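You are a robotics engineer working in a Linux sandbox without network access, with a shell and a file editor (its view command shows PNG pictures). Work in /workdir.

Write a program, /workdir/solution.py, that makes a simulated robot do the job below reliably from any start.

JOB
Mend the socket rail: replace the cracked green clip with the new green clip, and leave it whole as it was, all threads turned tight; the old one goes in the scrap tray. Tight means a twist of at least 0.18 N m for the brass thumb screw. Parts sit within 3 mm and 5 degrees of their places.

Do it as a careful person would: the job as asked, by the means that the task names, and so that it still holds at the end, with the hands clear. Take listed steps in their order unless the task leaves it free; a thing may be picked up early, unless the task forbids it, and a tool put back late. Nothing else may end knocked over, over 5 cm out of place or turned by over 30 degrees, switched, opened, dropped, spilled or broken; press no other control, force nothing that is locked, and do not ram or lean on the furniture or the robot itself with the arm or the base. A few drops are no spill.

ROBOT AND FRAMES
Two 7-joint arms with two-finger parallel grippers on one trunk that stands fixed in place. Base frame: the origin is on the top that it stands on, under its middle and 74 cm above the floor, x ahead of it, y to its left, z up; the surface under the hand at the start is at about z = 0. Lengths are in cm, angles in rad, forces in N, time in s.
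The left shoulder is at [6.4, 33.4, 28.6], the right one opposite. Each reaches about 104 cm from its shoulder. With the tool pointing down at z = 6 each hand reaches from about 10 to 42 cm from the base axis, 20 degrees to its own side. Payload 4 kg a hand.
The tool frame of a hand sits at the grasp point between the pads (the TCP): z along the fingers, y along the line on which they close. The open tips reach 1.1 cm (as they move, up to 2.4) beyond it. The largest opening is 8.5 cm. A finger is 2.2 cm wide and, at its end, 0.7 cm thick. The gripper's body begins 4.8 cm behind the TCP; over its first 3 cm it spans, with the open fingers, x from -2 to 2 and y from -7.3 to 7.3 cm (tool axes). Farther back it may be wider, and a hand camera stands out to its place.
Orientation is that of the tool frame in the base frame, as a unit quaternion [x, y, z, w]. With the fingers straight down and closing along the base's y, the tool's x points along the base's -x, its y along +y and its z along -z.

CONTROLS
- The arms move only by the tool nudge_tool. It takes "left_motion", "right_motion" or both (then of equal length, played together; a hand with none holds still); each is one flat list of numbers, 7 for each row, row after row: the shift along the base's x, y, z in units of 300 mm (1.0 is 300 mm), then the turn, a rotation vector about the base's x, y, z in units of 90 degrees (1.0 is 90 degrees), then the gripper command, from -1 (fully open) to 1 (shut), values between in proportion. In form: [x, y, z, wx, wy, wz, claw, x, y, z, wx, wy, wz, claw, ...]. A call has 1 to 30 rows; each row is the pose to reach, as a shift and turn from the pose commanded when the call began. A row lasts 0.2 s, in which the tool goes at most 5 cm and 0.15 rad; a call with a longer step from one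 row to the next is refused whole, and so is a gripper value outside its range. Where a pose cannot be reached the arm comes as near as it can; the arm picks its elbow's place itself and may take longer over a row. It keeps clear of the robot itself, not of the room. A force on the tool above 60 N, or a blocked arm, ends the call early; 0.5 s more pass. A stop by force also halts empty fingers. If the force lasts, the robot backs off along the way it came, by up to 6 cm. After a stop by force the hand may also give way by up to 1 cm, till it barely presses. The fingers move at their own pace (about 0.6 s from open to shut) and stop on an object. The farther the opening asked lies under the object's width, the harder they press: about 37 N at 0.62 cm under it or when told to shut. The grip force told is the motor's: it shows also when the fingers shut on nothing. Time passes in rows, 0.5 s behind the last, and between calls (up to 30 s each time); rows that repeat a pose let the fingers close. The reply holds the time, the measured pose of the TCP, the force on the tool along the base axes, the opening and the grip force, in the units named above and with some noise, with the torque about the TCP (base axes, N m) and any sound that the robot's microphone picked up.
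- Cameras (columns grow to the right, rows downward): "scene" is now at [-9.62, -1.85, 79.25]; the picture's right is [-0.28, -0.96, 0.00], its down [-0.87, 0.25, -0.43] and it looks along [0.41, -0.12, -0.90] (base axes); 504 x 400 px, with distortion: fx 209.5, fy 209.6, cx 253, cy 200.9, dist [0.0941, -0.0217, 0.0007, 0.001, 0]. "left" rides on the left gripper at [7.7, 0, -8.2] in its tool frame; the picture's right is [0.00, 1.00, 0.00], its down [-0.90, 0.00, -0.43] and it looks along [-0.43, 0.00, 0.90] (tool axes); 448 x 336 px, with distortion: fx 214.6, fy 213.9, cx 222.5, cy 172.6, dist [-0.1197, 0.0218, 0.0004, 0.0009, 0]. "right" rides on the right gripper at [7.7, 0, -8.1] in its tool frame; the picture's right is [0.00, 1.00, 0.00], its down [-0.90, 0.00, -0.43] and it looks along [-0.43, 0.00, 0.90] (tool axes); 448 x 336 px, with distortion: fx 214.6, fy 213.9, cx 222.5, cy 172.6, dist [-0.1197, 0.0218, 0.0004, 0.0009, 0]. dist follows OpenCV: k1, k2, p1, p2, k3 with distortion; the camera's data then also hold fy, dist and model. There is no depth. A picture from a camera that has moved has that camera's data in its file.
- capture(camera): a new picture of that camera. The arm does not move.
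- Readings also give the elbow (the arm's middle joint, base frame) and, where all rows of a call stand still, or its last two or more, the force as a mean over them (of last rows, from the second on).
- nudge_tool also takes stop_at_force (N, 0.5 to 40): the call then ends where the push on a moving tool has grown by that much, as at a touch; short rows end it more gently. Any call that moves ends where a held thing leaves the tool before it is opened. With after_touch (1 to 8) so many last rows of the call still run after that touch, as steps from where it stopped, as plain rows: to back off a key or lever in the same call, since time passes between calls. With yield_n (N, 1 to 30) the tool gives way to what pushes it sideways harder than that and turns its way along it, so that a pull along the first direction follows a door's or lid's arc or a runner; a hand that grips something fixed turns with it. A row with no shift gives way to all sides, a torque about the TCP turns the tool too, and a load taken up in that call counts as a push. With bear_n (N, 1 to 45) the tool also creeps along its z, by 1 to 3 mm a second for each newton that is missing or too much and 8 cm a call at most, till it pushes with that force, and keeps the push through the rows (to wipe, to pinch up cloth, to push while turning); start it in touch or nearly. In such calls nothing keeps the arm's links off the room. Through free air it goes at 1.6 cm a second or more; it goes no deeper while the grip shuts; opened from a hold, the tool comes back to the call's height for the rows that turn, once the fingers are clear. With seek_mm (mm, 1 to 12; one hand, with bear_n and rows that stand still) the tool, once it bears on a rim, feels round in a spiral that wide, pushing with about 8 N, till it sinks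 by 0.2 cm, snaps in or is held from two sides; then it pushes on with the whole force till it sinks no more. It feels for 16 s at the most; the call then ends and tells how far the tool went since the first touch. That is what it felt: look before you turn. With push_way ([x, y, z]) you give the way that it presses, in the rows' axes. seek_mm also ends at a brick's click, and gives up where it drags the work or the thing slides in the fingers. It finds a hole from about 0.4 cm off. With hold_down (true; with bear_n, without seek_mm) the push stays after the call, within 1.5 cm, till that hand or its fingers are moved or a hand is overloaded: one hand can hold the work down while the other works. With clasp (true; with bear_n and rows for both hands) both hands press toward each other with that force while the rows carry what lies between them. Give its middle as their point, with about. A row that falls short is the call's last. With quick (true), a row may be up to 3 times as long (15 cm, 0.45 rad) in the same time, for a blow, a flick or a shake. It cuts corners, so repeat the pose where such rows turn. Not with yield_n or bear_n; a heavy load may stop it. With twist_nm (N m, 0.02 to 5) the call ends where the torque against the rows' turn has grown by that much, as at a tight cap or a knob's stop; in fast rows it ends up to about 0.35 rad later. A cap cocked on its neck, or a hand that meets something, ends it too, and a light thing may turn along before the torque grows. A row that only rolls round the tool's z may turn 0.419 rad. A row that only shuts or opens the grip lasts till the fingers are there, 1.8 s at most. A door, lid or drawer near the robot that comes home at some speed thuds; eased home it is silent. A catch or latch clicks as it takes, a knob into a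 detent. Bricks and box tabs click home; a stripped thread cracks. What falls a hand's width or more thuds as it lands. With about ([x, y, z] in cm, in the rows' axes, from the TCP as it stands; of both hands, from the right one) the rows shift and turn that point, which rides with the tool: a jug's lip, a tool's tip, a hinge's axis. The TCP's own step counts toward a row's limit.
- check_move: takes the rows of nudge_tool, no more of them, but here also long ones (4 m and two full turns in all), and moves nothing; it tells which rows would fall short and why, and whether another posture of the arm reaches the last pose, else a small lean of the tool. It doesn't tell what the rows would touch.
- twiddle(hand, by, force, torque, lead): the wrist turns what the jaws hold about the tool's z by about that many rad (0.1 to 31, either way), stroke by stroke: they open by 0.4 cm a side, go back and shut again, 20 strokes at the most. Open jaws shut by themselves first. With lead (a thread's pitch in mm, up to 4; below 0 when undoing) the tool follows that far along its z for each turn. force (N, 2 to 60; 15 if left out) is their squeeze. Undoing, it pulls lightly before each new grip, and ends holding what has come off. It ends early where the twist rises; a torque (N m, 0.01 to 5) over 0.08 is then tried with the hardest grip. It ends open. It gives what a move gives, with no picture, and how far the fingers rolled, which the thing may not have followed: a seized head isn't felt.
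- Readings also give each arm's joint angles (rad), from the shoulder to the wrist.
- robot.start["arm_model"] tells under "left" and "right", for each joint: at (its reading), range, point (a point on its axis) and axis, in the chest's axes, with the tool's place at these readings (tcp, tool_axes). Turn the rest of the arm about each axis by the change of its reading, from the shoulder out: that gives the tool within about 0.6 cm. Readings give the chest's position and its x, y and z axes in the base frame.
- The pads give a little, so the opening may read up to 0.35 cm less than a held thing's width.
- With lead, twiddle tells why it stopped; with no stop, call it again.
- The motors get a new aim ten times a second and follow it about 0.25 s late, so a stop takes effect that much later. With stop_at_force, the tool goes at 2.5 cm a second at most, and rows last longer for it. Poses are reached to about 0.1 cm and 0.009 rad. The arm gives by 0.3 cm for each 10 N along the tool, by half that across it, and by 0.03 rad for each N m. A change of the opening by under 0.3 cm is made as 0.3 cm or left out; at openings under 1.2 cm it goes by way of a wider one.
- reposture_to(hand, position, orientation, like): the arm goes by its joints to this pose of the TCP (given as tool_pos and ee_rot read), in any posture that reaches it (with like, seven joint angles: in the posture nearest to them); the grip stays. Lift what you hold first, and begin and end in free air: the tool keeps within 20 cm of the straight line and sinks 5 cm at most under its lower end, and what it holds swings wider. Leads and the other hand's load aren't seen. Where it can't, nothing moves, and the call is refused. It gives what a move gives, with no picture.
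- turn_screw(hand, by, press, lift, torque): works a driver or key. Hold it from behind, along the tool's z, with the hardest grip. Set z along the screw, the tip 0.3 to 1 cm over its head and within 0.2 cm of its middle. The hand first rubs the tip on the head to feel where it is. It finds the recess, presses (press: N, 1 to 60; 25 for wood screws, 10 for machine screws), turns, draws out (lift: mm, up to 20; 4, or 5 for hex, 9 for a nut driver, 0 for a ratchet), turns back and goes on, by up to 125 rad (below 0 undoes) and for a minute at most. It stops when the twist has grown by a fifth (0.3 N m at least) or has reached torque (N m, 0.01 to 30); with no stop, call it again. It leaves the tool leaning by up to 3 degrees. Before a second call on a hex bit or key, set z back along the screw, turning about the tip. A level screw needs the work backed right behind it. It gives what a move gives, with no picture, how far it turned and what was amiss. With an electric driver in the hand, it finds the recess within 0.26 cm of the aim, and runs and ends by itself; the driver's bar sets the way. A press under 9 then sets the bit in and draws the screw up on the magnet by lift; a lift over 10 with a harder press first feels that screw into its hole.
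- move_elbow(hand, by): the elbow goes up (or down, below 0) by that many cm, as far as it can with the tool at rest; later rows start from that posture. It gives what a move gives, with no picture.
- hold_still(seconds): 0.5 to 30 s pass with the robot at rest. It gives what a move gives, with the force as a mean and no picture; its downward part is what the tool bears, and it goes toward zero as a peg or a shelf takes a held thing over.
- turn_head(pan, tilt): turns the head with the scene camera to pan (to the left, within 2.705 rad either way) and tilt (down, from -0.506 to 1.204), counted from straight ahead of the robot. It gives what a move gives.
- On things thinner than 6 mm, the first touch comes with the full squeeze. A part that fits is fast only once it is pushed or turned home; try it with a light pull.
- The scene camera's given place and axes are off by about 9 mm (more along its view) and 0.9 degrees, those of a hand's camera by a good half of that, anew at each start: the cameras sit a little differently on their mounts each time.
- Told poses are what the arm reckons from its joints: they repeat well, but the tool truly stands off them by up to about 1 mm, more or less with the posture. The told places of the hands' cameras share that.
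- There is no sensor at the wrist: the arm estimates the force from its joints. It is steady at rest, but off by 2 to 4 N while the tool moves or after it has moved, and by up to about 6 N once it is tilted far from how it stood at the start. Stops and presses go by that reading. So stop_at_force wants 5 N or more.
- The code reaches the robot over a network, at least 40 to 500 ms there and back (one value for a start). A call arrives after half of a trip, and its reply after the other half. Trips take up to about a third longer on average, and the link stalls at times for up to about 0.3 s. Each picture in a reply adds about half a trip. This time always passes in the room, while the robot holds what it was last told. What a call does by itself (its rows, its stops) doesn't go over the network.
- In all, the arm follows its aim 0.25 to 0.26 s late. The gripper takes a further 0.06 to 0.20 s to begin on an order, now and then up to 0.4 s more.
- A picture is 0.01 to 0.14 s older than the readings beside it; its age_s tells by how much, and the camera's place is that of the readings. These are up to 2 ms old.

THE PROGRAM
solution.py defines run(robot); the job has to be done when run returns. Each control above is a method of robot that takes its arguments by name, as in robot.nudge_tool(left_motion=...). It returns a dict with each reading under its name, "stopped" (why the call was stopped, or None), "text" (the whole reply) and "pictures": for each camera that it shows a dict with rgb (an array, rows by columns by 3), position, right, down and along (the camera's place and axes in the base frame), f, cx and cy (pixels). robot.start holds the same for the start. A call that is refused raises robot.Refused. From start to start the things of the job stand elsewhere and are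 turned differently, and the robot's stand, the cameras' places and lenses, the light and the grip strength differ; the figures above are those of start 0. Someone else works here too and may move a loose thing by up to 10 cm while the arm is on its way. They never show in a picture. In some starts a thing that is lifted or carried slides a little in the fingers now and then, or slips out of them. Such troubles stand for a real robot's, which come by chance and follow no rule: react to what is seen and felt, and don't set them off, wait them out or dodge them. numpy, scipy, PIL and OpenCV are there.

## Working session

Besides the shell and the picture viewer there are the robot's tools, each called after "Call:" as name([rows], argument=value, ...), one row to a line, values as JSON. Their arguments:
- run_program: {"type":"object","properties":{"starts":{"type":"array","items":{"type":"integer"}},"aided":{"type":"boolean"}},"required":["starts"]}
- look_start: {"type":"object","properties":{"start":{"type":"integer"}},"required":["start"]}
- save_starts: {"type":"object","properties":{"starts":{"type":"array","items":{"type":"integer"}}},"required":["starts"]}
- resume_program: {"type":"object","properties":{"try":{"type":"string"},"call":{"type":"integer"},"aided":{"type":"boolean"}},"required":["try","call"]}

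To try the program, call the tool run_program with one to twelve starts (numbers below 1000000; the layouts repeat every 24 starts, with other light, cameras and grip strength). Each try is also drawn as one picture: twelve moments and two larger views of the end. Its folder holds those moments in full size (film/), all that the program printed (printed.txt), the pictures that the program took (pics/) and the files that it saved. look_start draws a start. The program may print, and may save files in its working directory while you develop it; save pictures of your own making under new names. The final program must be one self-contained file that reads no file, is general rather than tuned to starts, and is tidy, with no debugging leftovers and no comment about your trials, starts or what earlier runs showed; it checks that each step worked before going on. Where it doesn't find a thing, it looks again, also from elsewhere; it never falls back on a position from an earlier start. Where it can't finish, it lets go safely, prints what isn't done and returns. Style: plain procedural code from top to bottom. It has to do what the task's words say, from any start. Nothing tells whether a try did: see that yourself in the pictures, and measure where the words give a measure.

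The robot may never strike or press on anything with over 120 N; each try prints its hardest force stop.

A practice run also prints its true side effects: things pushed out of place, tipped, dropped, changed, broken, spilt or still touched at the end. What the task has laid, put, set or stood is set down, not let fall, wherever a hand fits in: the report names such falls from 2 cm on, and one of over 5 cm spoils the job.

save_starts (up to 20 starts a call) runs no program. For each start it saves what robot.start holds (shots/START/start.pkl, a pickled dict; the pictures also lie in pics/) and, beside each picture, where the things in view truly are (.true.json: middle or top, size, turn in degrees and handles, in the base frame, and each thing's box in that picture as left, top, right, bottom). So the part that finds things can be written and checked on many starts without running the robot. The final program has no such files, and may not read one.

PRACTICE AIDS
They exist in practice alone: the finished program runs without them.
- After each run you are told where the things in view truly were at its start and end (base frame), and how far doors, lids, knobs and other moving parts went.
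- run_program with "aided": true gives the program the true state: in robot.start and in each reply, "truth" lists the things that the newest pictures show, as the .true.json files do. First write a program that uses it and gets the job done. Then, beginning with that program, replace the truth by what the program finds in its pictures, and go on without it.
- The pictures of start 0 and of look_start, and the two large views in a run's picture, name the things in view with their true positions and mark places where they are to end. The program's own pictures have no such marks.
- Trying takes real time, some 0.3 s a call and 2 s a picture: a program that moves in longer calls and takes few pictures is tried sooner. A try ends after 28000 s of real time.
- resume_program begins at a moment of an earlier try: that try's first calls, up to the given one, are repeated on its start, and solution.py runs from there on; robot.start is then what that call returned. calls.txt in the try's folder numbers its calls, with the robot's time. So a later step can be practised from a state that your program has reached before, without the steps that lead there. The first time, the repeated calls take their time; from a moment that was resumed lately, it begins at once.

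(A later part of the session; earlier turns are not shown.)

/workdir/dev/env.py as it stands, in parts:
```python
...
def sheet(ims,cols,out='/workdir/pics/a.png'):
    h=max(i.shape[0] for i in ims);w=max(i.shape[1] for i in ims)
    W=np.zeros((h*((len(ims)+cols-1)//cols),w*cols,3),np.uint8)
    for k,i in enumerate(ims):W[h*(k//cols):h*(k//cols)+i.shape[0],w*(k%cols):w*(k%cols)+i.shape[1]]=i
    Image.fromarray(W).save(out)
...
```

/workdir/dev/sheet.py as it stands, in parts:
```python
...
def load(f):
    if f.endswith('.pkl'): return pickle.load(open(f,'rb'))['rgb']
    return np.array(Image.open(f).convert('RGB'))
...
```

```bash
cd /workdir && cat src/c_motion.py
```

```text
# ---------------------------------------------------------------- moving

def to_arm(hand, tools):
    """Tool poses as their arm sees them: the wrist's bearing and distance, the TCP's height, pitch, lean and roll."""
    x, y, _ = (tools[:, :3, 3] - WRIST * tools[:, :3, 2] - SHOULDER[hand]).T
    angles = Rotation.from_matrix((pose(yaw=-np.arctan2(y, x)) @ tools @ DOWN)[:, :3, :3]).as_euler('YXZ')
    return np.c_[np.arctan2(y, x), np.hypot(x, y), tools[:, 2, 3], angles]


def from_arm(hand, values):
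    tools = pose(z=values[:, 2], yaw=values[:, 0])
    wrist = SHOULDER[hand][:2] + values[:, 1:2] * tools[:, :2, 0]
    tools[:, :3, :3] = tools[:, :3, :3] @ Rotation.from_euler('YXZ', values[:, 3:]).as_matrix() @ DOWN[:3, :3]
    tools[:, :2, 3] = wrist + WRIST * tools[:, :2, 2]
    return tools


def stretch(hand, tools):
    return norm(tools[:, :3, 3] - WRIST * tools[:, :3, 2] - SHOULDER[hand], axis=1)


def way_to(w, hand, tools):
    """How much work it is to get the hand to these poses, the other hand's making way included."""
    change = to_arm(hand, tools) - to_arm(hand, where(w, hand)[None])
    return abs(change) @ (0.2, 0.005, 0.005, 0.2, 0.2, 0.2) + (0 if w.parked[OTHER[hand]] else 0.7)


def room_around(w, points, fixed, ignore=None):
    """The distance from points to the nearest of the fixed solids and the things, save what `ignore` carries."""
    solids = [(solid.middle, solid) for solid in fixed]
    for name in w.on:
        if not rides(w, name, ignore):
            place = where(w, name)
            solids += [(place @ solid.middle, solid) for solid in SHAPES[name]]
    flat = np.ascontiguousarray(points.reshape(-1, 3).T)
    room = np.full(flat.shape[1], np.inf)
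    for middle, solid in solids:
        beyond = np.maximum(abs(middle[:3, :3].T @ (flat - middle[:3, 3:])) - solid.half[:, None], 0)
        room = np.minimum(room, np.sqrt((beyond * beyond).sum(0)) - solid.skin)
    return room.reshape(points.shape[:-1])


def hand_balls(opening, margin=0.0):
    """The hand as balls in the tool frame: x, y, z, radius."""
    y, z = opening / 2, finger_reach(opening)
    side = np.array([(0.8, y + 0.35, z - 0.3, 0.35), (-0.8, y + 0.35, z - 0.3, 0.35), (0, y + 0.7, z - 1.6, 0.8),
                     (0, y + 0.7, z - 3, 0.9), (1.2, y + 0.6, z - 4.7, 0.9), (-1.2, y + 0.6, z - 4.7, 0.9),
                     (0, y + 2, z - 5.6, 1.4), (0, 5.2, -8, 1.8), (5.5, 2.5, -17, 3)])
    middle = [(0, 0, -10.5, 4.3), (0, 0, -15, 4.6), (0, 0, -20, 4.6), (0, 0, -25, 4.8), (7.7, 0, -9.5, 2.5),
              (6, 0, -12.5, 2.5)]
    return np.vstack([side, side * (1, -1, 1, 1), middle]) + (0, 0, 0, margin)


def load_balls(w, hand):
    """What the hand holds, as balls in the tool frame."""
    lattice = grid((-1, 0, 1), (-1, 0, 1), (-1, 1))
    points = [point for name in riders(w, hand) for solid in SHAPES[name]
              for point in apply(inv(where(w, hand)) @ where(w, name) @ solid.middle, lattice * solid.half)]
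    return np.c_[np.reshape(points, (-1, 3)), np.full(len(points), 0.45)]


def clearance(w, hand, tools, balls, ignore=None, alone=False):
    """For each tool pose, the room round the arm and the hand's balls; below 0 where it collides or can't reach."""
    shoulder, span = SHOULDER[hand], stretch(hand, tools)
    bearing, radius, _, _, lean, roll = to_arm(hand, tools).T
    wrist = tools[:, :3, 3] - WRIST * tools[:, :3, 2]
    rise = np.arctan2(wrist[:, 2] - shoulder[2], radius)
    rise += np.arccos(np.clip((UPPER_ARM ** 2 + span ** 2 - FOREARM ** 2) / (2 * UPPER_ARM * span), -1, 1))
    elbow = shoulder + UPPER_ARM * np.c_[np.cos(rise) * np.cos(bearing), np.cos(rise) * np.sin(bearing), np.sin(rise)]
    able = ((span > 25.3) & (span < 72.7) & (abs(bearing) < 2.8) & (abs(roll) + abs(lean) < 2.8)
            & (np.sum((wrist - elbow) * tools[:, :3, 2], 1) > -0.37 * FOREARM))
    wrist, elbow, along = wrist[able, None], elbow[able, None], np.linspace(0, 1, 6)[:, None]
    points = np.concatenate([apply(tools[able], balls[:, :3]), wrist + along * (elbow - wrist),
                             elbow + along[1:4] * (shoulder - elbow)], 1)
    radii = np.r_[balls[:, 3], [6] * 9]
    fixed = TRUNK + [HEAD] + ([] if alone else arm_solids(w, OTHER[hand]))
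    room = np.min([room_around(w, points, fixed, ignore or hand),
                   points[..., 2], (w.wall_offsets - points[..., :2] @ w.wall_normals.T).min(2)], 0)
    result = np.full(len(tools), -np.inf)
    result[able] = ((room - radii) * np.where(radii < 1, 5, 1)).min(1)
    return result


def follow(w, hand, tools, opening=None, **options):
    """Send the tool through poses, one a row. False if the arm was stopped or fell short."""
    if opening is not None:
        w.jaws[hand] = opening
    for first in range(0, len(tools), 20):
        start, part = where(w, hand), np.asarray(tools)[first:first + 20]
        turns = Rotation.from_matrix(part[:, :3, :3] @ start[:3, :3].T).as_rotvec()
        rows = np.c_[(part[:, :3, 3] - start[:3, 3]) / 30, turns / (np.pi / 2),
                     np.full(len(part), 1 - 2 * w.jaws[hand] / WIDE_OPEN)]
        w.told = w.robot.nudge_tool(**{hand + '_motion': np.vstack([rows, rows[-1]]).ravel().tolist()}, **options)
        if w.told['stopped'] or not near(where(w, hand), part[-1], 0.6, 0.05):
            return False
    return True


def line(start, goal, step):
    distance, angle = apart(start, goal)
    share = np.linspace(0, 1, int(max(distance / step, angle / 0.12)) + 2)[1:, None]
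    turn = Rotation.from_matrix(goal[:3, :3] @ start[:3, :3].T).as_rotvec()
    tools = pose(*(start[:3, 3] + share * (goal[:3, 3] - start[:3, 3])).T)
    tools[:, :3, :3] = Rotation.from_rotvec(share * turn).as_matrix() @ start[:3, :3]
    return tools


def glide(w, hand, goal, step=2.0, **options):
    return follow(w, hand, line(where(w, hand), goal, step), **options)


def set_jaws(w, hand, opening):
    if opening != w.jaws[hand]:
        follow(w, hand, [where(w, hand)] * 3, opening)


def sweep(hand, keys, step):
    """Tool poses along the legs between key poses, which are given as the arm sees them, with a halt at each."""
    legs = [keys[:1]]
    for a, b in zip(keys, keys[1:]):
        rough = from_arm(hand, np.linspace(a, b, 6))
        distance, angle = apart(rough[1:], rough[:-1])
        count = 5 * max(distance.max() / step, angle.max() / min(0.13, 0.08 * step))
        if count > 0.02:
            legs += [np.linspace(a, b, int(count) + 2)[1:], [b]]
    return from_arm(hand, np.vstack(legs + [keys[-1]]))


def route(w, hand, start, goal, balls):
    """Key poses of a short and low free way from start to goal, or None."""
    a, b = to_arm(hand, np.array([start, goal]))
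    detours = np.random.default_rng(0).normal(size=(40, 6)) * (0.3, 10, 0, 0.2, 0.1, 0.5)
    detours[0] = 0
    length = apart(start, goal)[0]
    plans = sorted(product((0, 1.2, 2.4, 4, 6, 8, 11, 15, 20, 26, 34), detours),
                   key=lambda plan: plan[0] * (1 + length / 10) + norm(plan[1] * (a[1], 1, 0, 30, 30, 10)))
    for lift, detour in plans:
        keys = np.array([a, a, (a + b) / 2 + detour, b, b] if detour.any() else [a, a, b, b])
        keys[1:-1, 2] = np.maximum(keys[1:-1, 2], min(a[2], b[2]) + lift)
        if all(clearance(w, hand, sweep(hand, keys[1:], step), balls).min() >= 0 for step in (5, 1.2)):
            return keys
    return None


def travel(w, hand, goal, opening=None):
    """Take the hand, and what it holds, round everything to a pose. False if it didn't get there."""
    opening = opening or w.jaws[hand]
    if opening < w.jaws[hand] and where(w, hand)[2, 3] > 12:
        set_jaws(w, hand, opening)
    keys = route(w, hand, where(w, hand), goal, np.vstack([hand_balls(w.jaws[hand], 0.5), load_balls(w, hand)]))
    w.parked[hand] = False
    if keys is None or not follow(w, hand, sweep(hand, keys, 2.0 if riders(w, hand) else 4.0)):
        return False
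    set_jaws(w, hand, opening)
    return True


def park(w, hand):
    """Take a hand as far out of the work's way as the room allows."""
    if w.parked[hand]:
        return
    tools = from_arm(hand, grid(np.arange(-1.5, 1.6, 0.15), (26, 33), (26, 34), [0], [0], [0]))
    work = np.vstack([corners(w, name) for name in ('board', 'tray', 'new') if name in w.on])
    away = norm(tools[:, None, :2, 3] - work[:, :2], axis=2).min(1)
    merit = np.minimum(away, 40) / 4 - way_to(w, hand, tools) + tools[:, 2, 3] / 8
    merit[clearance(w, hand, tools, hand_balls(WIDE_OPEN, 0.5)) < 0.2] = -np.inf
    if not any(merit[k] > -np.inf and travel(w, hand, tools[k]) for k in np.argsort(-merit)[:8]):
        raise RuntimeError(f'the {hand} hand finds no way to a resting place')
    w.parked[hand] = True


def visit(w, point, distance, hands=HANDS, skip=0):
    """Bring a hand's camera over a point on the table. Gives the hand, or None if no hand can look there."""
    yaw, pitch = grid(np.arange(12) * np.pi / 6, (0, 0.25, 0.5, 0.75)).T
    tools = pose(*point[:2], 2, yaw, -pitch) @ DOWN @ pose(z=-distance)
    eyes = apply(tools, [(7.7, 0, -8.2)])
    sight = eyes + np.linspace(0, 0.85, 12)[:, None] * ((*point[:2], 2) - eyes)
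    open_sight = np.minimum(room_around(w, sight, TRUNK).min(1), 3)
    options = []
    for hand in hands:
        room = clearance(w, hand, tools, hand_balls(WIDE_OPEN, 0.5), alone=True).clip(0, 4)
        cramped = np.maximum(32 - stretch(hand, tools), 0) / 8
        cost = way_to(w, hand, tools) + abs(pitch - 0.25) + cramped - open_sight - room / 2
        options += [(cost[k], hand, k) for k in np.flatnonzero(room)]
    for _, hand, k in sorted(options)[skip:skip + 4]:
        park(w, OTHER[hand])
        if travel(w, hand, tools[k], WIDE_OPEN):
            return hand
    return None
```

```bash
cd /workdir && cat src/d_handle.py src/e_job.py
```

```text
# ---------------------------------------------------------------- keeping track of things

def see(w, view, name, spread=0):
    """Update where a thing is from a view: close to where it was, or else within `spread`. False if it isn't seen."""
    around = where(w, name if name in w.on else 'board')
    place, support = fit(w, view, name, around) if name in w.on else (None, 0)
    if support < 0.7 and spread:
        guess = spot(w, view, name, around, spread)
        for turn in () if guess is None else (0, np.pi / 2) if name in CLIPS else (0,):
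            other, better = fit(w, view, name, guess @ pose(yaw=turn), 0.8)
            if better > support:
                place, support = other, better
    if support < (0.4 if name == 'leaflet' else 0.55):
        return False
    if place[:3, 0] @ around[:3, 0] < 0 and name != 'leaflet':
        place = place @ pose(yaw=np.pi)
    note(w, name, place)
    return True


def look(w, hand, name):
    """Look with a hand's camera for the board and for a thing."""
    view = capture(w, hand)
    if name == 'board' or rides(w, name, 'board'):
        return see(w, view, 'board', 14) and (name == 'board' or see(w, view, name, 6))
    see(w, view, 'board')
    return see(w, view, name, 14)


def search(w, name):
    """Look for a thing from more and more places until a hand's camera has seen it from close by."""
    last = where(w, name if name in w.on else 'board')[:2, 3]
    behind_arms = [top[:2] * 1.45 for top in SHOULDER.values()]
    ring = [last + 22 * np.array([np.cos(angle), np.sin(angle)]) for angle in np.arange(6) * np.pi / 3]
    points = [last] * (name in w.on) + sorted(behind_arms, key=lambda point: norm(point - last))[:1] + ring
    for skip, point in product((0, 5), points):
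        hand = visit(w, point, 20, skip=skip)
        for camera in [hand, 'scene'] if hand else ['scene']:
            view = capture(w, camera)
            if see(w, view, name, 50):
                hand = visit(w, where(w, name)[:2, 3], 12 if name in CLIPS else 18, skip=skip)
                if hand and see(w, capture(w, hand), name, 8):
                    return
    raise RuntimeError(f'the {TITLES[name]} is nowhere to be seen')


# ---------------------------------------------------------------- handling things

def grasps(name):
    """Ways to hold a thing: tool poses in its frame, its width between the fingers, and how awkward each way is."""
    if name == 'screw':
        yaws, pitches, tips = np.arange(12) * np.pi / 6, [0], 2.8
    elif name == 'green socket':
        yaws, pitches, tips = np.arange(8) * np.pi / 4, (0, 0.2, 0.4), 1.5
    else:
        yaws, pitches, tips = np.arange(4) * np.pi / 2, (0, 0.15, 0.3, 0.45, 0.6, 0.75, -0.15, -0.3), 0.55
    yaw, pitch = grid(yaws, pitches).T
    half = SHAPES[name][0].half
    widths = 2 * np.where(abs(np.cos(yaw)) > 0.7, half[1], half[0])
    height = tips + 0.6 * np.cos(pitch) + 0.8 * abs(np.sin(pitch))
    tools = pose(0, 0, height, yaw, -pitch) @ DOWN @ pose(z=0.6 - finger_reach(widths))
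    return tools, widths, 3 * abs(pitch) + (pitch < 0) + (widths > 2 * half[1])


def effort(w, name, places):
    """How awkward it is to hold a thing at each of the places: hands x grasps x places, infinite where impossible."""
    tools, widths, awkward = grasps(name)
    rolls = (-1.0, -0.5, 0, 0.5, 1.0) if name == 'screw' else [0]
    costs = np.full((2, len(tools), len(places)), np.inf)
    for (h, hand), width in product(enumerate(HANDS), set(widths)):
        at = (np.asarray(places)[None] @ tools[widths == width, None]).reshape(-1, 4, 4)
        room = clearance(w, hand, at @ HOVER, hand_balls(width + SLACK, 0.5), alone=True)
        for roll in rolls:
            room = np.minimum(room + 1 * (room >= 0), clearance(w, hand, at @ pose(yaw=roll), hand_balls(width + SLACK), name, True))
        span = stretch(hand, at)
        cost = np.maximum(1.5 - room, 0) + np.maximum(30 - span, 0) / 8 + np.maximum(span - 70, 0) / 6
        costs[h, widths == width] = np.where(room < 0, np.inf, cost).reshape(-1, len(places))
    return costs + awkward[:, None] / 2


def free_places(w, name, point):
    """Places on the table round a point, in line with the board, that leave room for a thing and the fingers."""
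    board = where(w, 'board')
    places = board @ pose(*grid(np.arange(-45, 46, 3), np.r_[-44.7:-8:3, 8.7:30:3]).T)
    feet = [corners(w, each) for each in ('board', 'tray', 'leaflet', 'new')] + [solid.corners for solid in TRUNK]
    feet = np.vstack(feet)
    sides = ConvexHull(feet[feet[:, 2] < 0.5, :2]).equations
    on_table = (places[:, :2, 3] @ sides[:, :2].T + sides[:, 2]).max(1) < 0
    places = places[on_table & (room_around(w, places[:, :3, 3] + (0, 0, 1), TRUNK, name) > 4.4)]
    distance = norm(places[:, :2, 3] - point[:2], axis=1)
    return places[np.argsort(distance)[:50]], np.sort(distance)[:50]


def approach(w, name, goals, extra=0.0, sliding=False):
    """Put open fingers round a thing, in a grasp that also suits one of the goals (all of them, for sliding).

    Gives the hand, the grasp, the width and the goal's number, or None if no grasp serves.
    """
    tools, widths, _ = grasps(name)
    seen_by = w.on[name] if name == 'green socket' and w.on[name] in CLIPS else name
    setbacks = np.zeros((2, len(tools), 1))
    if sliding:
        setbacks[:, widths > widths.min()] = np.inf
    for _ in range(10):
        place = where(w, name)
        costs = effort(w, name, np.r_[[place], goals()])
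        there = costs[..., 1:].max(2, keepdims=True) if sliding else costs[..., 1:] + extra
        costs = costs[..., :1] + there + setbacks + [way_to(w, hand, place @ tools)[:, None] for hand in HANDS]
        h, g, goal = np.unravel_index(costs.argmin(), costs.shape)
        if costs[h, g, goal] == np.inf:
            return None
        hand, grasp = HANDS[h], tools[g]
        park(w, OTHER[hand])
        if not travel(w, hand, place @ grasp @ HOVER, widths[g] + SLACK):
            setbacks[h, g] += 10
        elif not look(w, hand, seen_by):
            setbacks[h, g] += 1
            search(w, 'board')
            search(w, seen_by)
        elif near(where(w, name), place, 0.8, 0.15):
            target = where(w, name) @ grasp
            path = np.r_[line(where(w, hand), target @ HOVER, 1), line(target @ HOVER, target, 0.5)]
            if follow(w, hand, path, stop_at_force=9) and settle(w, hand, target):
                return hand, grasp, widths[g], goal
            setbacks[h, g] += 2
            glide(w, hand, target @ HOVER)
    raise RuntimeError(f'the fingers do not get round the {TITLES[name]}')


def settle(w, hand, target):
    """Take out what is left of the tool's error."""
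    return near(where(w, hand), target, 0.04, 0.008) or glide(w, hand, target)


def holding(w, hand, width):
    return abs(w.told[hand + '_gripper_width'] - width) < 0.35 and w.told[hand + '_grip_force'] > 8


def take(w, name, goals, extra=0.0, sliding=False):
    """Grip a thing as approach() chooses. Gives the hand, the width and the goal's number, or None."""
    for _ in range(4):
        choice = approach(w, name, goals, extra, sliding)
        if choice is None:
            return None
        hand, grasp, width, goal = choice
        set_jaws(w, hand, width - 0.9)
        if holding(w, hand, width):
            note(w, name, where(w, hand) @ inv(grasp), hand)
            return hand, width, goal
        withdraw(w, hand, max(width, w.told[hand + '_gripper_width']))
    raise RuntimeError(f'the {TITLES[name]} cannot be gripped')


def withdraw(w, hand, width):
    set_jaws(w, hand, min(width + SLACK, WIDE_OPEN))
    glide(w, hand, where(w, hand) @ HOVER, 1.5)


def release(w, hand, name, width, on, level):
    """Let go of a thing that now rests on `on` at that level, and back off."""
    place = where(w, name)
    note(w, name, pose(*place[:2, 3], level, yaw_of(place)), on)
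    withdraw(w, hand, width)


def carry(w, name, on, goals, extra=0.0):
    """Lift a thing and set it down on `on` at the handiest of the goals, by way of the table if need be."""
    for _ in range(6):
        support, targets = on, goals
        grip = take(w, name, goals, extra)
        if grip is None:
            relays, distance = free_places(w, name, (where(w, name) + goals()[0])[:3, 3] / 2)
            onward = (effort(w, name, relays) + (effort(w, name, goals()) + extra).min(2, keepdims=True)).min((0, 1))
            support, targets = 'table', lambda: relays
            grip = take(w, name, targets, onward + distance / 20)
        if grip is None:
            break
        hand, width, goal = grip
        if set_down(w, hand, name, width, support, lambda: targets()[goal]) and targets is goals:
            return hand
    raise RuntimeError(f'the {TITLES[name]} cannot be brought to its place')


def set_down(w, hand, name, width, on, goal):
    """Carry the held thing to its goal, lower it and let go. False if it was lost or didn't get there."""
    start = where(w, name)
    above = pose(z=0.7 + HANGS.get(name, 0) + 2.8 * (on == 'tray'))
    glide(w, hand, pose(z=0.7 + HANGS.get(name, 0)) @ where(w, hand), 0.5)
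    if name == 'stop':
        note(w, 'screw', where(w, 'stop') @ pose(HOLE - SEATS['stop'], 0, -HANGS['stop']))
    for _ in range(4):
        place = goal()
        arrived = travel(w, hand, above @ place @ inv(w.at[name]))
        if not holding(w, hand, width):
            raise RuntimeError('lost')
        if not arrived:
            raise RuntimeError('no way')
        if on != 'table':
            look(w, hand, on)
        if near(goal(), place, 0.8, 0.15):
            break
    target = goal() @ inv(w.at[name])
    settle(w, hand, above @ target)
    glide(w, hand, target, 0.25, stop_at_force=7)
    if not near(where(w, hand), target, 0.4, 0.05):
        raise RuntimeError('blocked')
    release(w, hand, name, width, on, goal()[2, 3])
    if name == 'stop':
        note(w, 'screw', where(w, 'stop') @ pose(HOLE - SEATS['stop']))
    return look(w, hand, name)


def on_rail(w, along):
    return where(w, 'board') @ pose(along, 0, BOARD_TOP)


def along_rail(w, name):
    return (inv(where(w, 'board')) @ where(w, name))[0, 3]


def slide(w, name, along, home=False):
    """Slide a clip along the rail's line; when it goes home, on until it has met its neighbour."""
    for _ in range(4):
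        grip = take(w, name, lambda: on_rail(w, np.linspace(along_rail(w, name), along, 6)), sliding=True)
        if grip is None:
            break
        hand, width, _ = grip
        grasp = inv(w.at[name])
        start, end = on_rail(w, along_rail(w, name)) @ grasp, on_rail(w, along - 0.2 * home) @ grasp
        follow(w, hand, np.r_[line(where(w, hand), start, 0.3), line(start, end, 0.5)], stop_at_force=12)
        release(w, hand, name, width, 'board', BOARD_TOP)
        if look(w, hand, name) and near(where(w, name), on_rail(w, along), 0.35, 0.1):
            return
    raise RuntimeError(f'the {TITLES[name]} does not slide to its place')


# ---------------------------------------------------------------- the steps of the job

def find_board(w, view):
    guess = spot(w, view, 'board', pose(30, 0, 0, -np.pi / 2), 65)
    board, support = (None, 0) if guess is None else fit(w, view, 'board', guess, 1.0)
    if support < 0.6:
        return False
    lane = grid(np.arange(3, 17, 0.5), (-1, 0, 1), [BOARD_TOP + 1])
    boards = board @ pose(yaw=np.array([0, np.pi]))
    bare = sample(tint(view, 'wood'), project(view, apply(boards, lane))).mean(1)
    note(w, 'board', boards[bare.argmax()])
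    for name, along in [*SEATS.items(), ('hole', HOLE)]:
        note(w, name, on_rail(w, along), 'board')
    for clip, colour in zip(SEATS, SOCKETS):
        note(w, colour + ' socket', where(w, clip) @ pose(z=CLIP_TOP), clip)
    note(w, 'screw', on_rail(w, HOLE) @ pose(z=-HANGS['stop']), 'stop')
    return True


def survey(w):
    """Find everything, first roughly from the head and then closely, and calibrate the cameras."""
    open_views = {hand: [new_view(w, hand, w.told['pictures'][hand])] for hand in HANDS}
    for hand in HANDS:
        glide(w, hand, pose(z=max(34 - where(w, hand)[2, 3], 0)) @ where(w, hand), 3)
    pan, tilt = w.told['head pan, tilt']
    for turn in (0, 0.4, -0.4, 0.9, -0.9):
        if turn:
            w.told = w.robot.turn_head(pan=pan + turn, tilt=tilt)
        view = capture(w, 'scene')
        if ('board' in w.on or find_board(w, view)) and see(w, view, 'leaflet', 50):
            break
    else:
        raise RuntimeError('the board or the leaflet beside it is nowhere to be seen')
    for name in ('tray', 'new'):
        see(w, view, name, 50)

    # There is a wall behind the leaflet; whichever way it runs, all that is known so far is on this side of it.
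    angles = yaw_of(where(w, 'leaflet')) + np.pi / 2 + np.linspace(-0.5, 0.5, 7)
    w.wall_normals = np.c_[np.cos(angles), np.sin(angles)]
    robot = TRUNK + arm_solids(w, 'left') + arm_solids(w, 'right')
    w.wall_offsets = np.vstack([corners(w, name)[:, :2] @ w.wall_normals.T for name in w.on]
                               + [solid.corners[:, :2] @ w.wall_normals.T + solid.skin for solid in robot]).max(0) + 2

    rough = where(w, 'board')
    for hand in sorted(HANDS, key=lambda hand: -norm(rough[:2, 3] - SHOULDER[hand][:2])):
        for skip in (0, 5, 10, 15):
            visit(w, rough[:2, 3], 20, [hand], skip)
            open_views[hand].append(capture(w, hand))
            if calibrate(w, hand, open_views[hand]):
                break
        else:
            raise RuntimeError(f'the {hand} camera does not make out its fingers')
    search(w, 'board')
    correction = where(w, 'board') @ inv(rough)
    if near(where(w, 'board'), rough, 5, 0.1):
        w.trim['scene'] = inv(view.eye) @ correction @ view.eye
        for name in {'leaflet', 'tray', 'new'} & set(w.on):
            note(w, name, correction @ where(w, name))
    for name in ('tray', 'new'):
        search(w, name)


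def fetch_new_clip(w):
    """Stand the new clip beside the rail's open end, where it can be given the socket and be put on the rail."""
    places, distance = free_places(w, 'new', on_rail(w, ENTRY)[:3, 3])
    extra = distance / 6 + norm(places[:, :3, 3] - where(w, 'new')[:3, 3], axis=1) / 15
    for name, up in (('new', pose()), ('green socket', pose(z=CLIP_TOP))):
        costs = effort(w, name, np.r_[[on_rail(w, ENTRY)], places] @ up)
        extra = extra + (costs[..., :1] + costs[..., 1:]).min((0, 1))
    carry(w, 'new', 'table', lambda: places, extra)


def twiddle(w, hand, **how):
    w.told = w.robot.twiddle(hand=hand, **how)
    w.jaws[hand] = w.told[hand + '_gripper_width'] - 0.9 * (w.told[hand + '_grip_force'] > 5)
    return w.told['stopped'] or ''


def undo_screw(w):
    """Undo the screw and, without taking it out of the end stop, draw the stop off the rail by it."""
    hand, grasp, width, _ = approach(w, 'screw', lambda: [on_rail(w, HOLE + 3)])
    for _ in range(4):
        if 'come off' in twiddle(w, hand, by=-13, lead=-1.0, force=25):
            break
    else:
        raise RuntimeError('the screw does not come out')
    shift = on_rail(w, HOLE + 3)[:3, 3] - where(w, 'hole')[:3, 3]
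    target = pose(*shift) @ where(w, hand)
    glide(w, hand, target, 0.5, stop_at_force=12)
    target[2, 3] = BOARD_TOP + grasp[2, 3]
    glide(w, hand, target, 0.2, stop_at_force=7)
    note(w, 'stop', on_rail(w, SEATS['stop'] + 3))
    note(w, 'screw', on_rail(w, HOLE + 3))
    withdraw(w, hand, width)


def set_stop_aside(w):
    places, distance = free_places(w, 'stop', on_rail(w, 17)[:3, 3])
    crowding = np.maximum(11 - norm(places[:, :3, 3] - where(w, 'new')[:3, 3], axis=1), 0)
    carry(w, 'stop', 'table', lambda: places, distance / 8 + crowding)


def slide_clips_off(w):
    slide(w, 'blue', 18.3)
    slide(w, 'orange', 14.3)
    slide(w, 'cracked', ENTRY)


def move_socket(w):
    carry(w, 'green socket', 'new', lambda: [where(w, 'new') @ pose(z=CLIP_TOP)])


def scrap_old_clip(w):
    carry(w, 'cracked', 'tray', lambda: where(w, 'tray') @ pose(z=0.4, yaw=np.arange(12) * np.pi / 6))


def slide_clips_on(w):
    carry(w, 'new', 'board', lambda: [on_rail(w, ENTRY)])
    slide(w, 'new', SEATS['cracked'], home=True)
    slide(w, 'orange', SEATS['orange'], home=True)
    slide(w, 'blue', SEATS['blue'], home=True)


def refit_stop(w):
    """Stand the stop behind the rail, push it on by its screw, and turn the screw into its hole until it is tight."""
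    carry(w, 'stop', 'board', lambda: [on_rail(w, 12.6)])
    hand, width, _ = take(w, 'screw', lambda: [where(w, 'hole')])
    seated = pose(*(where(w, 'hole')[:3, 3] - where(w, 'screw')[:3, 3])) @ where(w, hand)
    glide(w, hand, pose(z=0.25) @ where(w, hand))
    glide(w, hand, pose(z=0.25) @ seated, 0.4, stop_at_force=12)
    settle(w, hand, pose(z=0.25) @ seated)
    glide(w, hand, pose(z=-0.15) @ seated, 0.1)
    follow(w, hand, pose(z=-0.15) @ seated @ pose(yaw=np.linspace(0.1, 1.0, 10)))
    for _ in range(5):
        if 'torque' in twiddle(w, hand, by=13, lead=1.0, force=25, torque=0.32):
            break
    twiddle(w, hand, by=1, lead=1.0, force=25, torque=0.32)
    note(w, 'stop', on_rail(w, SEATS['stop']))
    note(w, 'screw', on_rail(w, HOLE) @ pose(z=-HANGS['stop']), 'stop')
    withdraw(w, hand, width)
    look(w, hand, 'stop')
    look(w, hand, 'screw')


def clear_hands(w):
    for hand in HANDS:
        park(w, hand)


STEPS = [('find the things', survey), ('undo the screw', undo_screw),
         ('set the end stop aside', set_stop_aside), ('slide the clips off', slide_clips_off),
         ('fetch the new clip', fetch_new_clip),
         ('move the socket to the new clip', move_socket), ('scrap the cracked clip', scrap_old_clip),
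         ('slide the clips on', slide_clips_on), ('refit the end stop and tighten the screw', refit_stop),
         ('take the hands clear', clear_hands)]


def run(robot):
    w = SimpleNamespace(robot=robot, told=robot.start, on={}, at={}, jaws=dict.fromkeys(HANDS, WIDE_OPEN),
                        parked=dict.fromkeys(HANDS, False), trim=dict.fromkeys(HANDS + ('scene',), np.eye(4)))
    for number, (_, step) in enumerate(STEPS):
        try:
            step(w)
        except (RuntimeError, robot.Refused) as trouble:
            print(f'Stopped because {trouble}. Not done:', '; '.join(title for title, _ in STEPS[number:]))
            return
    print('The socket rail is mended.')
```

```bash
cd /workdir && cat dev/env.py dev/fake.py fk.sh
```

```text
import sys,pickle,json,time,glob
from PIL import Image
for f in sorted(glob.glob('/workdir/src/[a-y]*.py')): exec(compile(open(f).read(),f,'exec'))
def world(start):
    return SimpleNamespace(told=start,on={},at={},trim={c:np.eye(4) for c in HANDS+('scene',)})
def start_of(s): return pickle.load(open(f'/workdir/shots/{s}/start.pkl','rb'))
def truth_of(s): return {t['name']:t for t in json.load(open(f'/workdir/shots/{s}/pics/000_scene.true.json'))['things']}
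def draw(view,items,sc=1,mask=None,gam=1):
    im=(view.rgb/255.)**gam*255
    if mask is not None: im=im*(1-.3*mask[...,None])+mask[...,None]*np.array([40,0,60])
    im=cv2.resize(im.clip(0,255).astype(np.uint8),None,fx=sc,fy=sc,interpolation=cv2.INTER_CUBIC)
    for P in items:
        for q in (project(view,P)+.5)*sc-.5:
            if 0<=q[0]<im.shape[1]-1 and 0<=q[1]<im.shape[0]-1: im[int(round(q[1])),int(round(q[0]))]=(0,255,255)
    return im
def sheet(ims,cols,out='/workdir/pics/a.png'):
    h=max(i.shape[0] for i in ims);w=max(i.shape[1] for i in ims)
    W=np.zeros((h*((len(ims)+cols-1)//cols),w*cols,3),np.uint8)
    for k,i in enumerate(ims):W[h*(k//cols):h*(k//cols)+i.shape[0],w*(k%cols):w*(k%cols)+i.shape[1]]=i
    Image.fromarray(W).save(out)
def xyz(T): return None if T is None else [round(float(v),2) for v in (*T[:3,3],np.degrees(yaw_of(T)))]
def six(T): return np.r_[T[:3,3],np.degrees(Rotation.from_matrix(T[:3,:3]).as_rotvec())].round(2)
np.set_printoptions(suppress=True,linewidth=170)
# kinematic dry run of the planning, without pictures or physics
exec(open('/workdir/dev/env.py').read())
C=pickle.load(open('/workdir/dev/coarse.pkl','rb'));L=pickle.load(open('/workdir/dev/layouts.pkl','rb'))
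class Fake:
    class Refused(Exception):pass
    def __init__(s,n):s.start=start_of(n);s.st=dict(s.start);s.st['stopped']=None;s.t=0
    def nudge_tool(s,**k):
        for h in HANDS:
            if h+'_motion' in k:
                r=np.reshape(k[h+'_motion'],(-1,7));R=Rotation.from_rotvec(np.r_[[[0,0,0]],r[:,3:6]]*np.pi/2)
                assert len(r)<=30 and norm(np.diff(np.r_[[[0,0,0]],r[:,:3]],axis=0),axis=1).max()*30<=5 and (R[1:]*R[:-1].inv()).magnitude().max()<=.15 and abs(r[:,6]).max()<=1
                s.st[h+'_tool_pos']=s.st[h+'_tool_pos']+r[-1,:3]*30;s.st[h+'_ee_rot']=(R[-1]*Rotation.from_quat(s.st[h+'_ee_rot'])).as_quat()
                o=(1-r[-1,6])*4.25;s.st[h+'_gripper_width']=o+.9*(o<3);s.st[h+'_grip_force']=30*(o<3);s.t+=len(r)*.2+.8
                T=where(SimpleNamespace(told=s.st),h);W=T[:3,3]-WRIST*T[:3,2]-SHOULDER[h];d=norm(W);e=np.arcsin(W[2]/d)+np.arccos(min(1,(UPPER_ARM**2+d*d-FOREARM**2)/2/UPPER_ARM/d))
                s.st[h+'_elbow']=SHOULDER[h]+UPPER_ARM*np.r_[W[:2]/norm(W[:2])*np.cos(e),np.sin(e)]
        return dict(s.st)
    def twiddle(s,hand,by,**k):
        s.st[hand+'_gripper_width']=2.6 if by<0 else 3.4;s.st[hand+'_grip_force']=20*(by<0)
        if by<0:s.st[hand+'_tool_pos']=s.st[hand+'_tool_pos']+[0,0,.9]
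        return dict(s.st,stopped='come off' if by<0 else 'torque',text='the fingers rolled %.1f rad'%(33 if abs(by)>2 else 0))
    def capture(s,camera):return s.start
def capture(w,c):return SimpleNamespace(eye=np.eye(4),camera=c)
def calibrate(*a):return True
def tint(*a):return np.zeros((2,2))
def project(v,P):return P[...,:2]*0
def spot(w,v,n,around,spread):return TRUE[n]
def fit(w,v,n,g,*a,**k):return g,1
_take=take
def take(w,n,*a,**k):
    r=_take(w,n,*a,**k)
    if r is None:LOG.append(n[:3]+':NONE')
    else:
        G=inv(w.at[n]);LOG.append('%s:%s%d/%d'%(n[:3],r[0][0].upper(),round(np.degrees(yaw_of(G))),round(np.degrees(np.arcsin(G[2,0])))))
    return r
_route=route
def route(w,h,a,b,balls):
    r=_route(w,h,a,b,balls)
    if r is None:LOG.append('NOROUTE-'+sys._getframe(2).f_code.co_name)
    elif riders(w,h):
        n=[k for k in w.on if w.on[k]==h][0];p=(inv(where(w,'board'))@b@w.at[n])[:2,3];LOG.append('(z%.0f>%.0f,%.0f)'%(r[:,2].max()-a[2,3]+where(w,n)[2,3],*p))
    return r
if __name__=='__main__':
  for s in map(int,sys.argv[1:]):
    l=L[s%24];rg=np.random.default_rng(s);TRUE=dict(board=pose(*l['c'],0,l['yaw']),new=pose(*l['clip'],0,l['clipyaw']));D=TRUE['board']@inv(C[s%24]['board']);TRUE['leaflet']=D@C[s%24]['leaflet'];TRUE['tray']=D@C[s%24].get('tray',pose(*l['tray'],0,-.8))
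    LOG=[];r=Fake(s%24);t=time.time();print(s,end=' ');run(r);print('   ',*LOG,'sim',round(r.t),'cpu',round(time.time()-t),flush=True)
export OMP_NUM_THREADS=1 OPENBLAS_NUM_THREADS=1; python dev/fake.py $(seq 0 11) > /tmp/f1.txt 2>&1 & python dev/fake.py $(seq 12 23) > /tmp/f2.txt 2>&1; wait; cat /tmp/f1.txt /tmp/f2.txt | sed 's/Not done.*//; s/The socket rail is mended.//' | paste - - | cut -c1-300
```

View /workdir/start0/pics/000_scene.png

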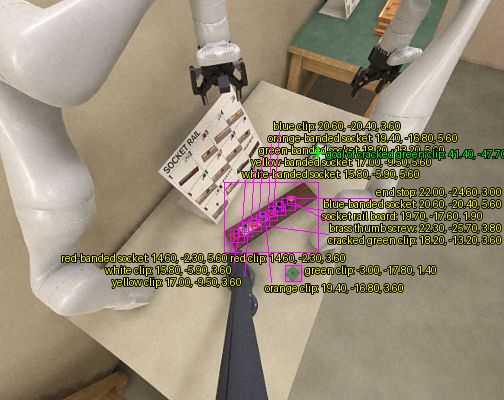

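```bash
cd /workdir && ls pics runs runs/* | head -120; python - <<'E'
import pickle
L=pickle.load(open('dev/layouts.pkl','rb'))
import numpy as np
for k in range(24):
    l=L[k]; print(k,{a:np.round(b,2).tolist() for a,b in l.items()})
E
```

```text
pics:
a.png
b.png
c.png
sheet0.png
sheet1.png
top0.png
top1.png

runs:
003_start9
004_start15
005_start9
006_start9
007_start9
008_start16
008_start3
008_start9

runs/003_start9:
pics

runs/004_start15:
calls.txt
card0.pkl
card1.pkl
card2.pkl
card3.pkl
clip0.pkl
end0.pkl
end1.pkl
end2.pkl
film
film.png
pics
printed.txt
side0.pkl
side1.pkl
side2.pkl
side3.pkl
side4.pkl
solution.py

runs/005_start9:
calls.txt
film
film.png
pics
printed.txt
s0.pkl
s1.pkl
s2.pkl
solution.py
t0.pkl
t1.pkl
t2.pkl
t3.pkl
t4.pkl
t5.pkl

runs/006_start9:
calls.txt
down0.pkl
down1.pkl
down2.pkl
drag.pkl
film
film.png
grip0.pkl
grip1.pkl
grip2.pkl
left0.pkl
left1.pkl
left2.pkl
off0.pkl
off1.pkl
off2.pkl
pics
printed.txt
pull0.pkl
pull1.pkl
pull2.pkl
pull3.pkl
pull4.pkl
pull5.pkl
rail0.pkl
rail1.pkl
rail2.pkl
rel.pkl
rel2.pkl
sock.pkl
solution.py
tip.pkl
up0.pkl
up1.pkl
up2.pkl

runs/007_start9:
cal0.pkl
cal1.pkl
cal2.pkl
cal3.pkl
cal4.pkl
calh0.pkl
calls.txt
film
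film.png
in0.pkl
in1.pkl
in2.pkl
in3.pkl
in4.pkl
in5.pkl
lift.pkl
low.pkl
pics
pole0.3.pkl
pole0.6.pkl
pole0.pkl
printed.txt
0 {'c': [19.7, -17.6], 'yaw': -1.26, 'clip': [-3.0, -17.8], 'clipyaw': -1.06, 'tray': [39.24, -47.75]}
1 {'c': [33.3, -25.6], 'yaw': -0.91, 'clip': [2.4, -15.3], 'clipyaw': -0.21, 'tray': [48.39, -55.49]}
2 {'c': [32.1, -28.4], 'yaw': -0.75, 'clip': [6.7, -13.7], 'clipyaw': -1.13, 'tray': [50.91, -54.59]}
3 {'c': [44.6, 30.9], 'yaw': -2.04, 'clip': [46.0, 56.2], 'clipyaw': -2.57, 'tray': [17.29, 19.29]}
4 {'c': [17.7, -19.3], 'yaw': -0.77, 'clip': [-2.1, -19.3], 'clipyaw': 0.07, 'tray': [47.96, -54.7]}
5 {'c': [26.4, 25.2], 'yaw': -1.78, 'clip': [4.7, 51.5], 'clipyaw': -1.41, 'tray': [15.37, -13.4]}
6 {'c': [27.9, -26.7], 'yaw': -0.8, 'clip': [7.1, -12.9], 'clipyaw': -0.14, 'tray': [44.88, -56.78]}
7 {'c': [35.0, -24.6], 'yaw': -0.28, 'clip': [-5.1, -19.1], 'clipyaw': -0.49, 'tray': [48.56, -53.77]}
8 {'c': [30.0, 39.8], 'yaw': -1.57, 'clip': [5.9, 43.8], 'clipyaw': -1.92, 'tray': [14.87, -11.55]}
9 {'c': [43.7, 34.0], 'yaw': -2.25, 'clip': [35.7, 48.2], 'clipyaw': -2.39, 'tray': [15.39, 16.7]}
10 {'c': [30.8, -28.1], 'yaw': -0.51, 'clip': [1.9, -19.6], 'clipyaw': -0.66, 'tray': [49.09, -55.56]}
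11 {'c': [28.9, -18.9], 'yaw': -1.13, 'clip': [-8.0, -17.2], 'clipyaw': -1.26, 'tray': [42.84, -47.65]}
12 {'c': [27.7, -26.8], 'yaw': -1.33, 'clip': [6.4, -9.0], 'clipyaw': -1.17, 'tray': [48.94, -56.52]}
13 {'c': [35.3, 30.0], 'yaw': -2.09, 'clip': [22.6, 43.7], 'clipyaw': -1.57, 'tray': [14.38, 10.12]}
14 {'c': [26.2, 20.0], 'yaw': -2.01, 'clip': [21.2, 53.5], 'clipyaw': -1.19, 'tray': [16.27, -11.1]}
15 {'c': [23.3, 12.4], 'yaw': -1.71, 'clip': [8.5, 10.0], 'clipyaw': -1.48, 'tray': [16.72, -17.05]}
16 {'c': [42.0, 34.3], 'yaw': -2.32, 'clip': [33.6, 51.3], 'clipyaw': -2.48, 'tray': [16.54, 17.32]}
17 {'c': [27.6, -26.2], 'yaw': -0.24, 'clip': [-1.3, -11.5], 'clipyaw': -0.56, 'tray': [48.76, -56.06]}
18 {'c': [25.6, 24.8], 'yaw': -2.08, 'clip': [21.9, 50.8], 'clipyaw': -1.12, 'tray': [16.13, -14.45]}
19 {'c': [22.5, -32.8], 'yaw': -0.72, 'clip': [-3.5, -14.6], 'clipyaw': -1.2, 'tray': [49.57, -55.87]}
20 {'c': [23.4, -31.9], 'yaw': -0.72, 'clip': [-5.1, -23.0], 'clipyaw': -0.42, 'tray': [48.89, -51.13]}
21 {'c': [24.6, -27.1], 'yaw': -0.56, 'clip': [3.4, -9.3], 'clipyaw': -0.61, 'tray': [44.53, -53.31]}
22 {'c': [29.4, -27.5], 'yaw': -0.31, 'clip': [1.1, -25.1], 'clipyaw': -0.56, 'tray': [51.03, -55.19]}
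23 {'c': [31.8, -24.2], 'yaw': -0.93, 'clip': [-3.2, -28.0], 'clipyaw': -0.33, 'tray': [50.13, -55.51]}
```

```bash
cd /workdir && python - <<'E'
exec(open('dev/env.py').read())
import os
ims=[]
for f in ['004_start15/card0','004_start15/side0','004_start15/side2','004_start15/end0','004_start15/clip0','006_start9/rail0','006_start9/sock','006_start9/tip','006_start9/pull3']:
    d=pickle.load(open(f'runs/{f}.pkl','rb'))
    print(f,type(d),list(d.keys())[:30] if isinstance(d,dict) else len(d))
    p=d['pic'] if 'pic' in d else d
    ims.append(np.asarray(p['rgb']))
sheet(ims,3)
E
```

```text
004_start15/card0 <class 'dict'> ['position', 'right', 'down', 'along', 'f', 'cx', 'cy', 'fy', 'dist', 'model', 'age_s', 'rgb', 'truth', 'tcp', 'q', 'w']
004_start15/side0 <class 'dict'> ['position', 'right', 'down', 'along', 'f', 'cx', 'cy', 'fy', 'dist', 'model', 'age_s', 'rgb', 'truth', 'tcp', 'q', 'w']
004_start15/side2 <class 'dict'> ['position', 'right', 'down', 'along', 'f', 'cx', 'cy', 'fy', 'dist', 'model', 'age_s', 'rgb', 'truth', 'tcp', 'q', 'w']
004_start15/end0 <class 'dict'> ['position', 'right', 'down', 'along', 'f', 'cx', 'cy', 'fy', 'dist', 'model', 'age_s', 'rgb', 'truth', 'tcp', 'q', 'w']
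004_start15/clip0 <class 'dict'> ['position', 'right', 'down', 'along', 'f', 'cx', 'cy', 'fy', 'dist', 'model', 'age_s', 'rgb', 'truth', 'tcp', 'q', 'w']
006_start9/rail0 <class 'dict'> ['position', 'right', 'down', 'along', 'f', 'cx', 'cy', 'fy', 'dist', 'model', 'age_s', 'rgb', 'truth', 'tcp', 'q', 'w']
006_start9/sock <class 'dict'> ['position', 'right', 'down', 'along', 'f', 'cx', 'cy', 'fy', 'dist', 'model', 'age_s', 'rgb', 'truth', 'tcp', 'q', 'w']
006_start9/tip <class 'dict'> ['position', 'right', 'down', 'along', 'f', 'cx', 'cy', 'fy', 'dist', 'model', 'age_s', 'rgb', 'truth', 'tcp', 'q', 'w']
006_start9/pull3 <class 'dict'> ['position', 'right', 'down', 'along', 'f', 'cx', 'cy', 'fy', 'dist', 'model', 'age_s', 'rgb', 'truth', 'tcp', 'q', 'w']
```

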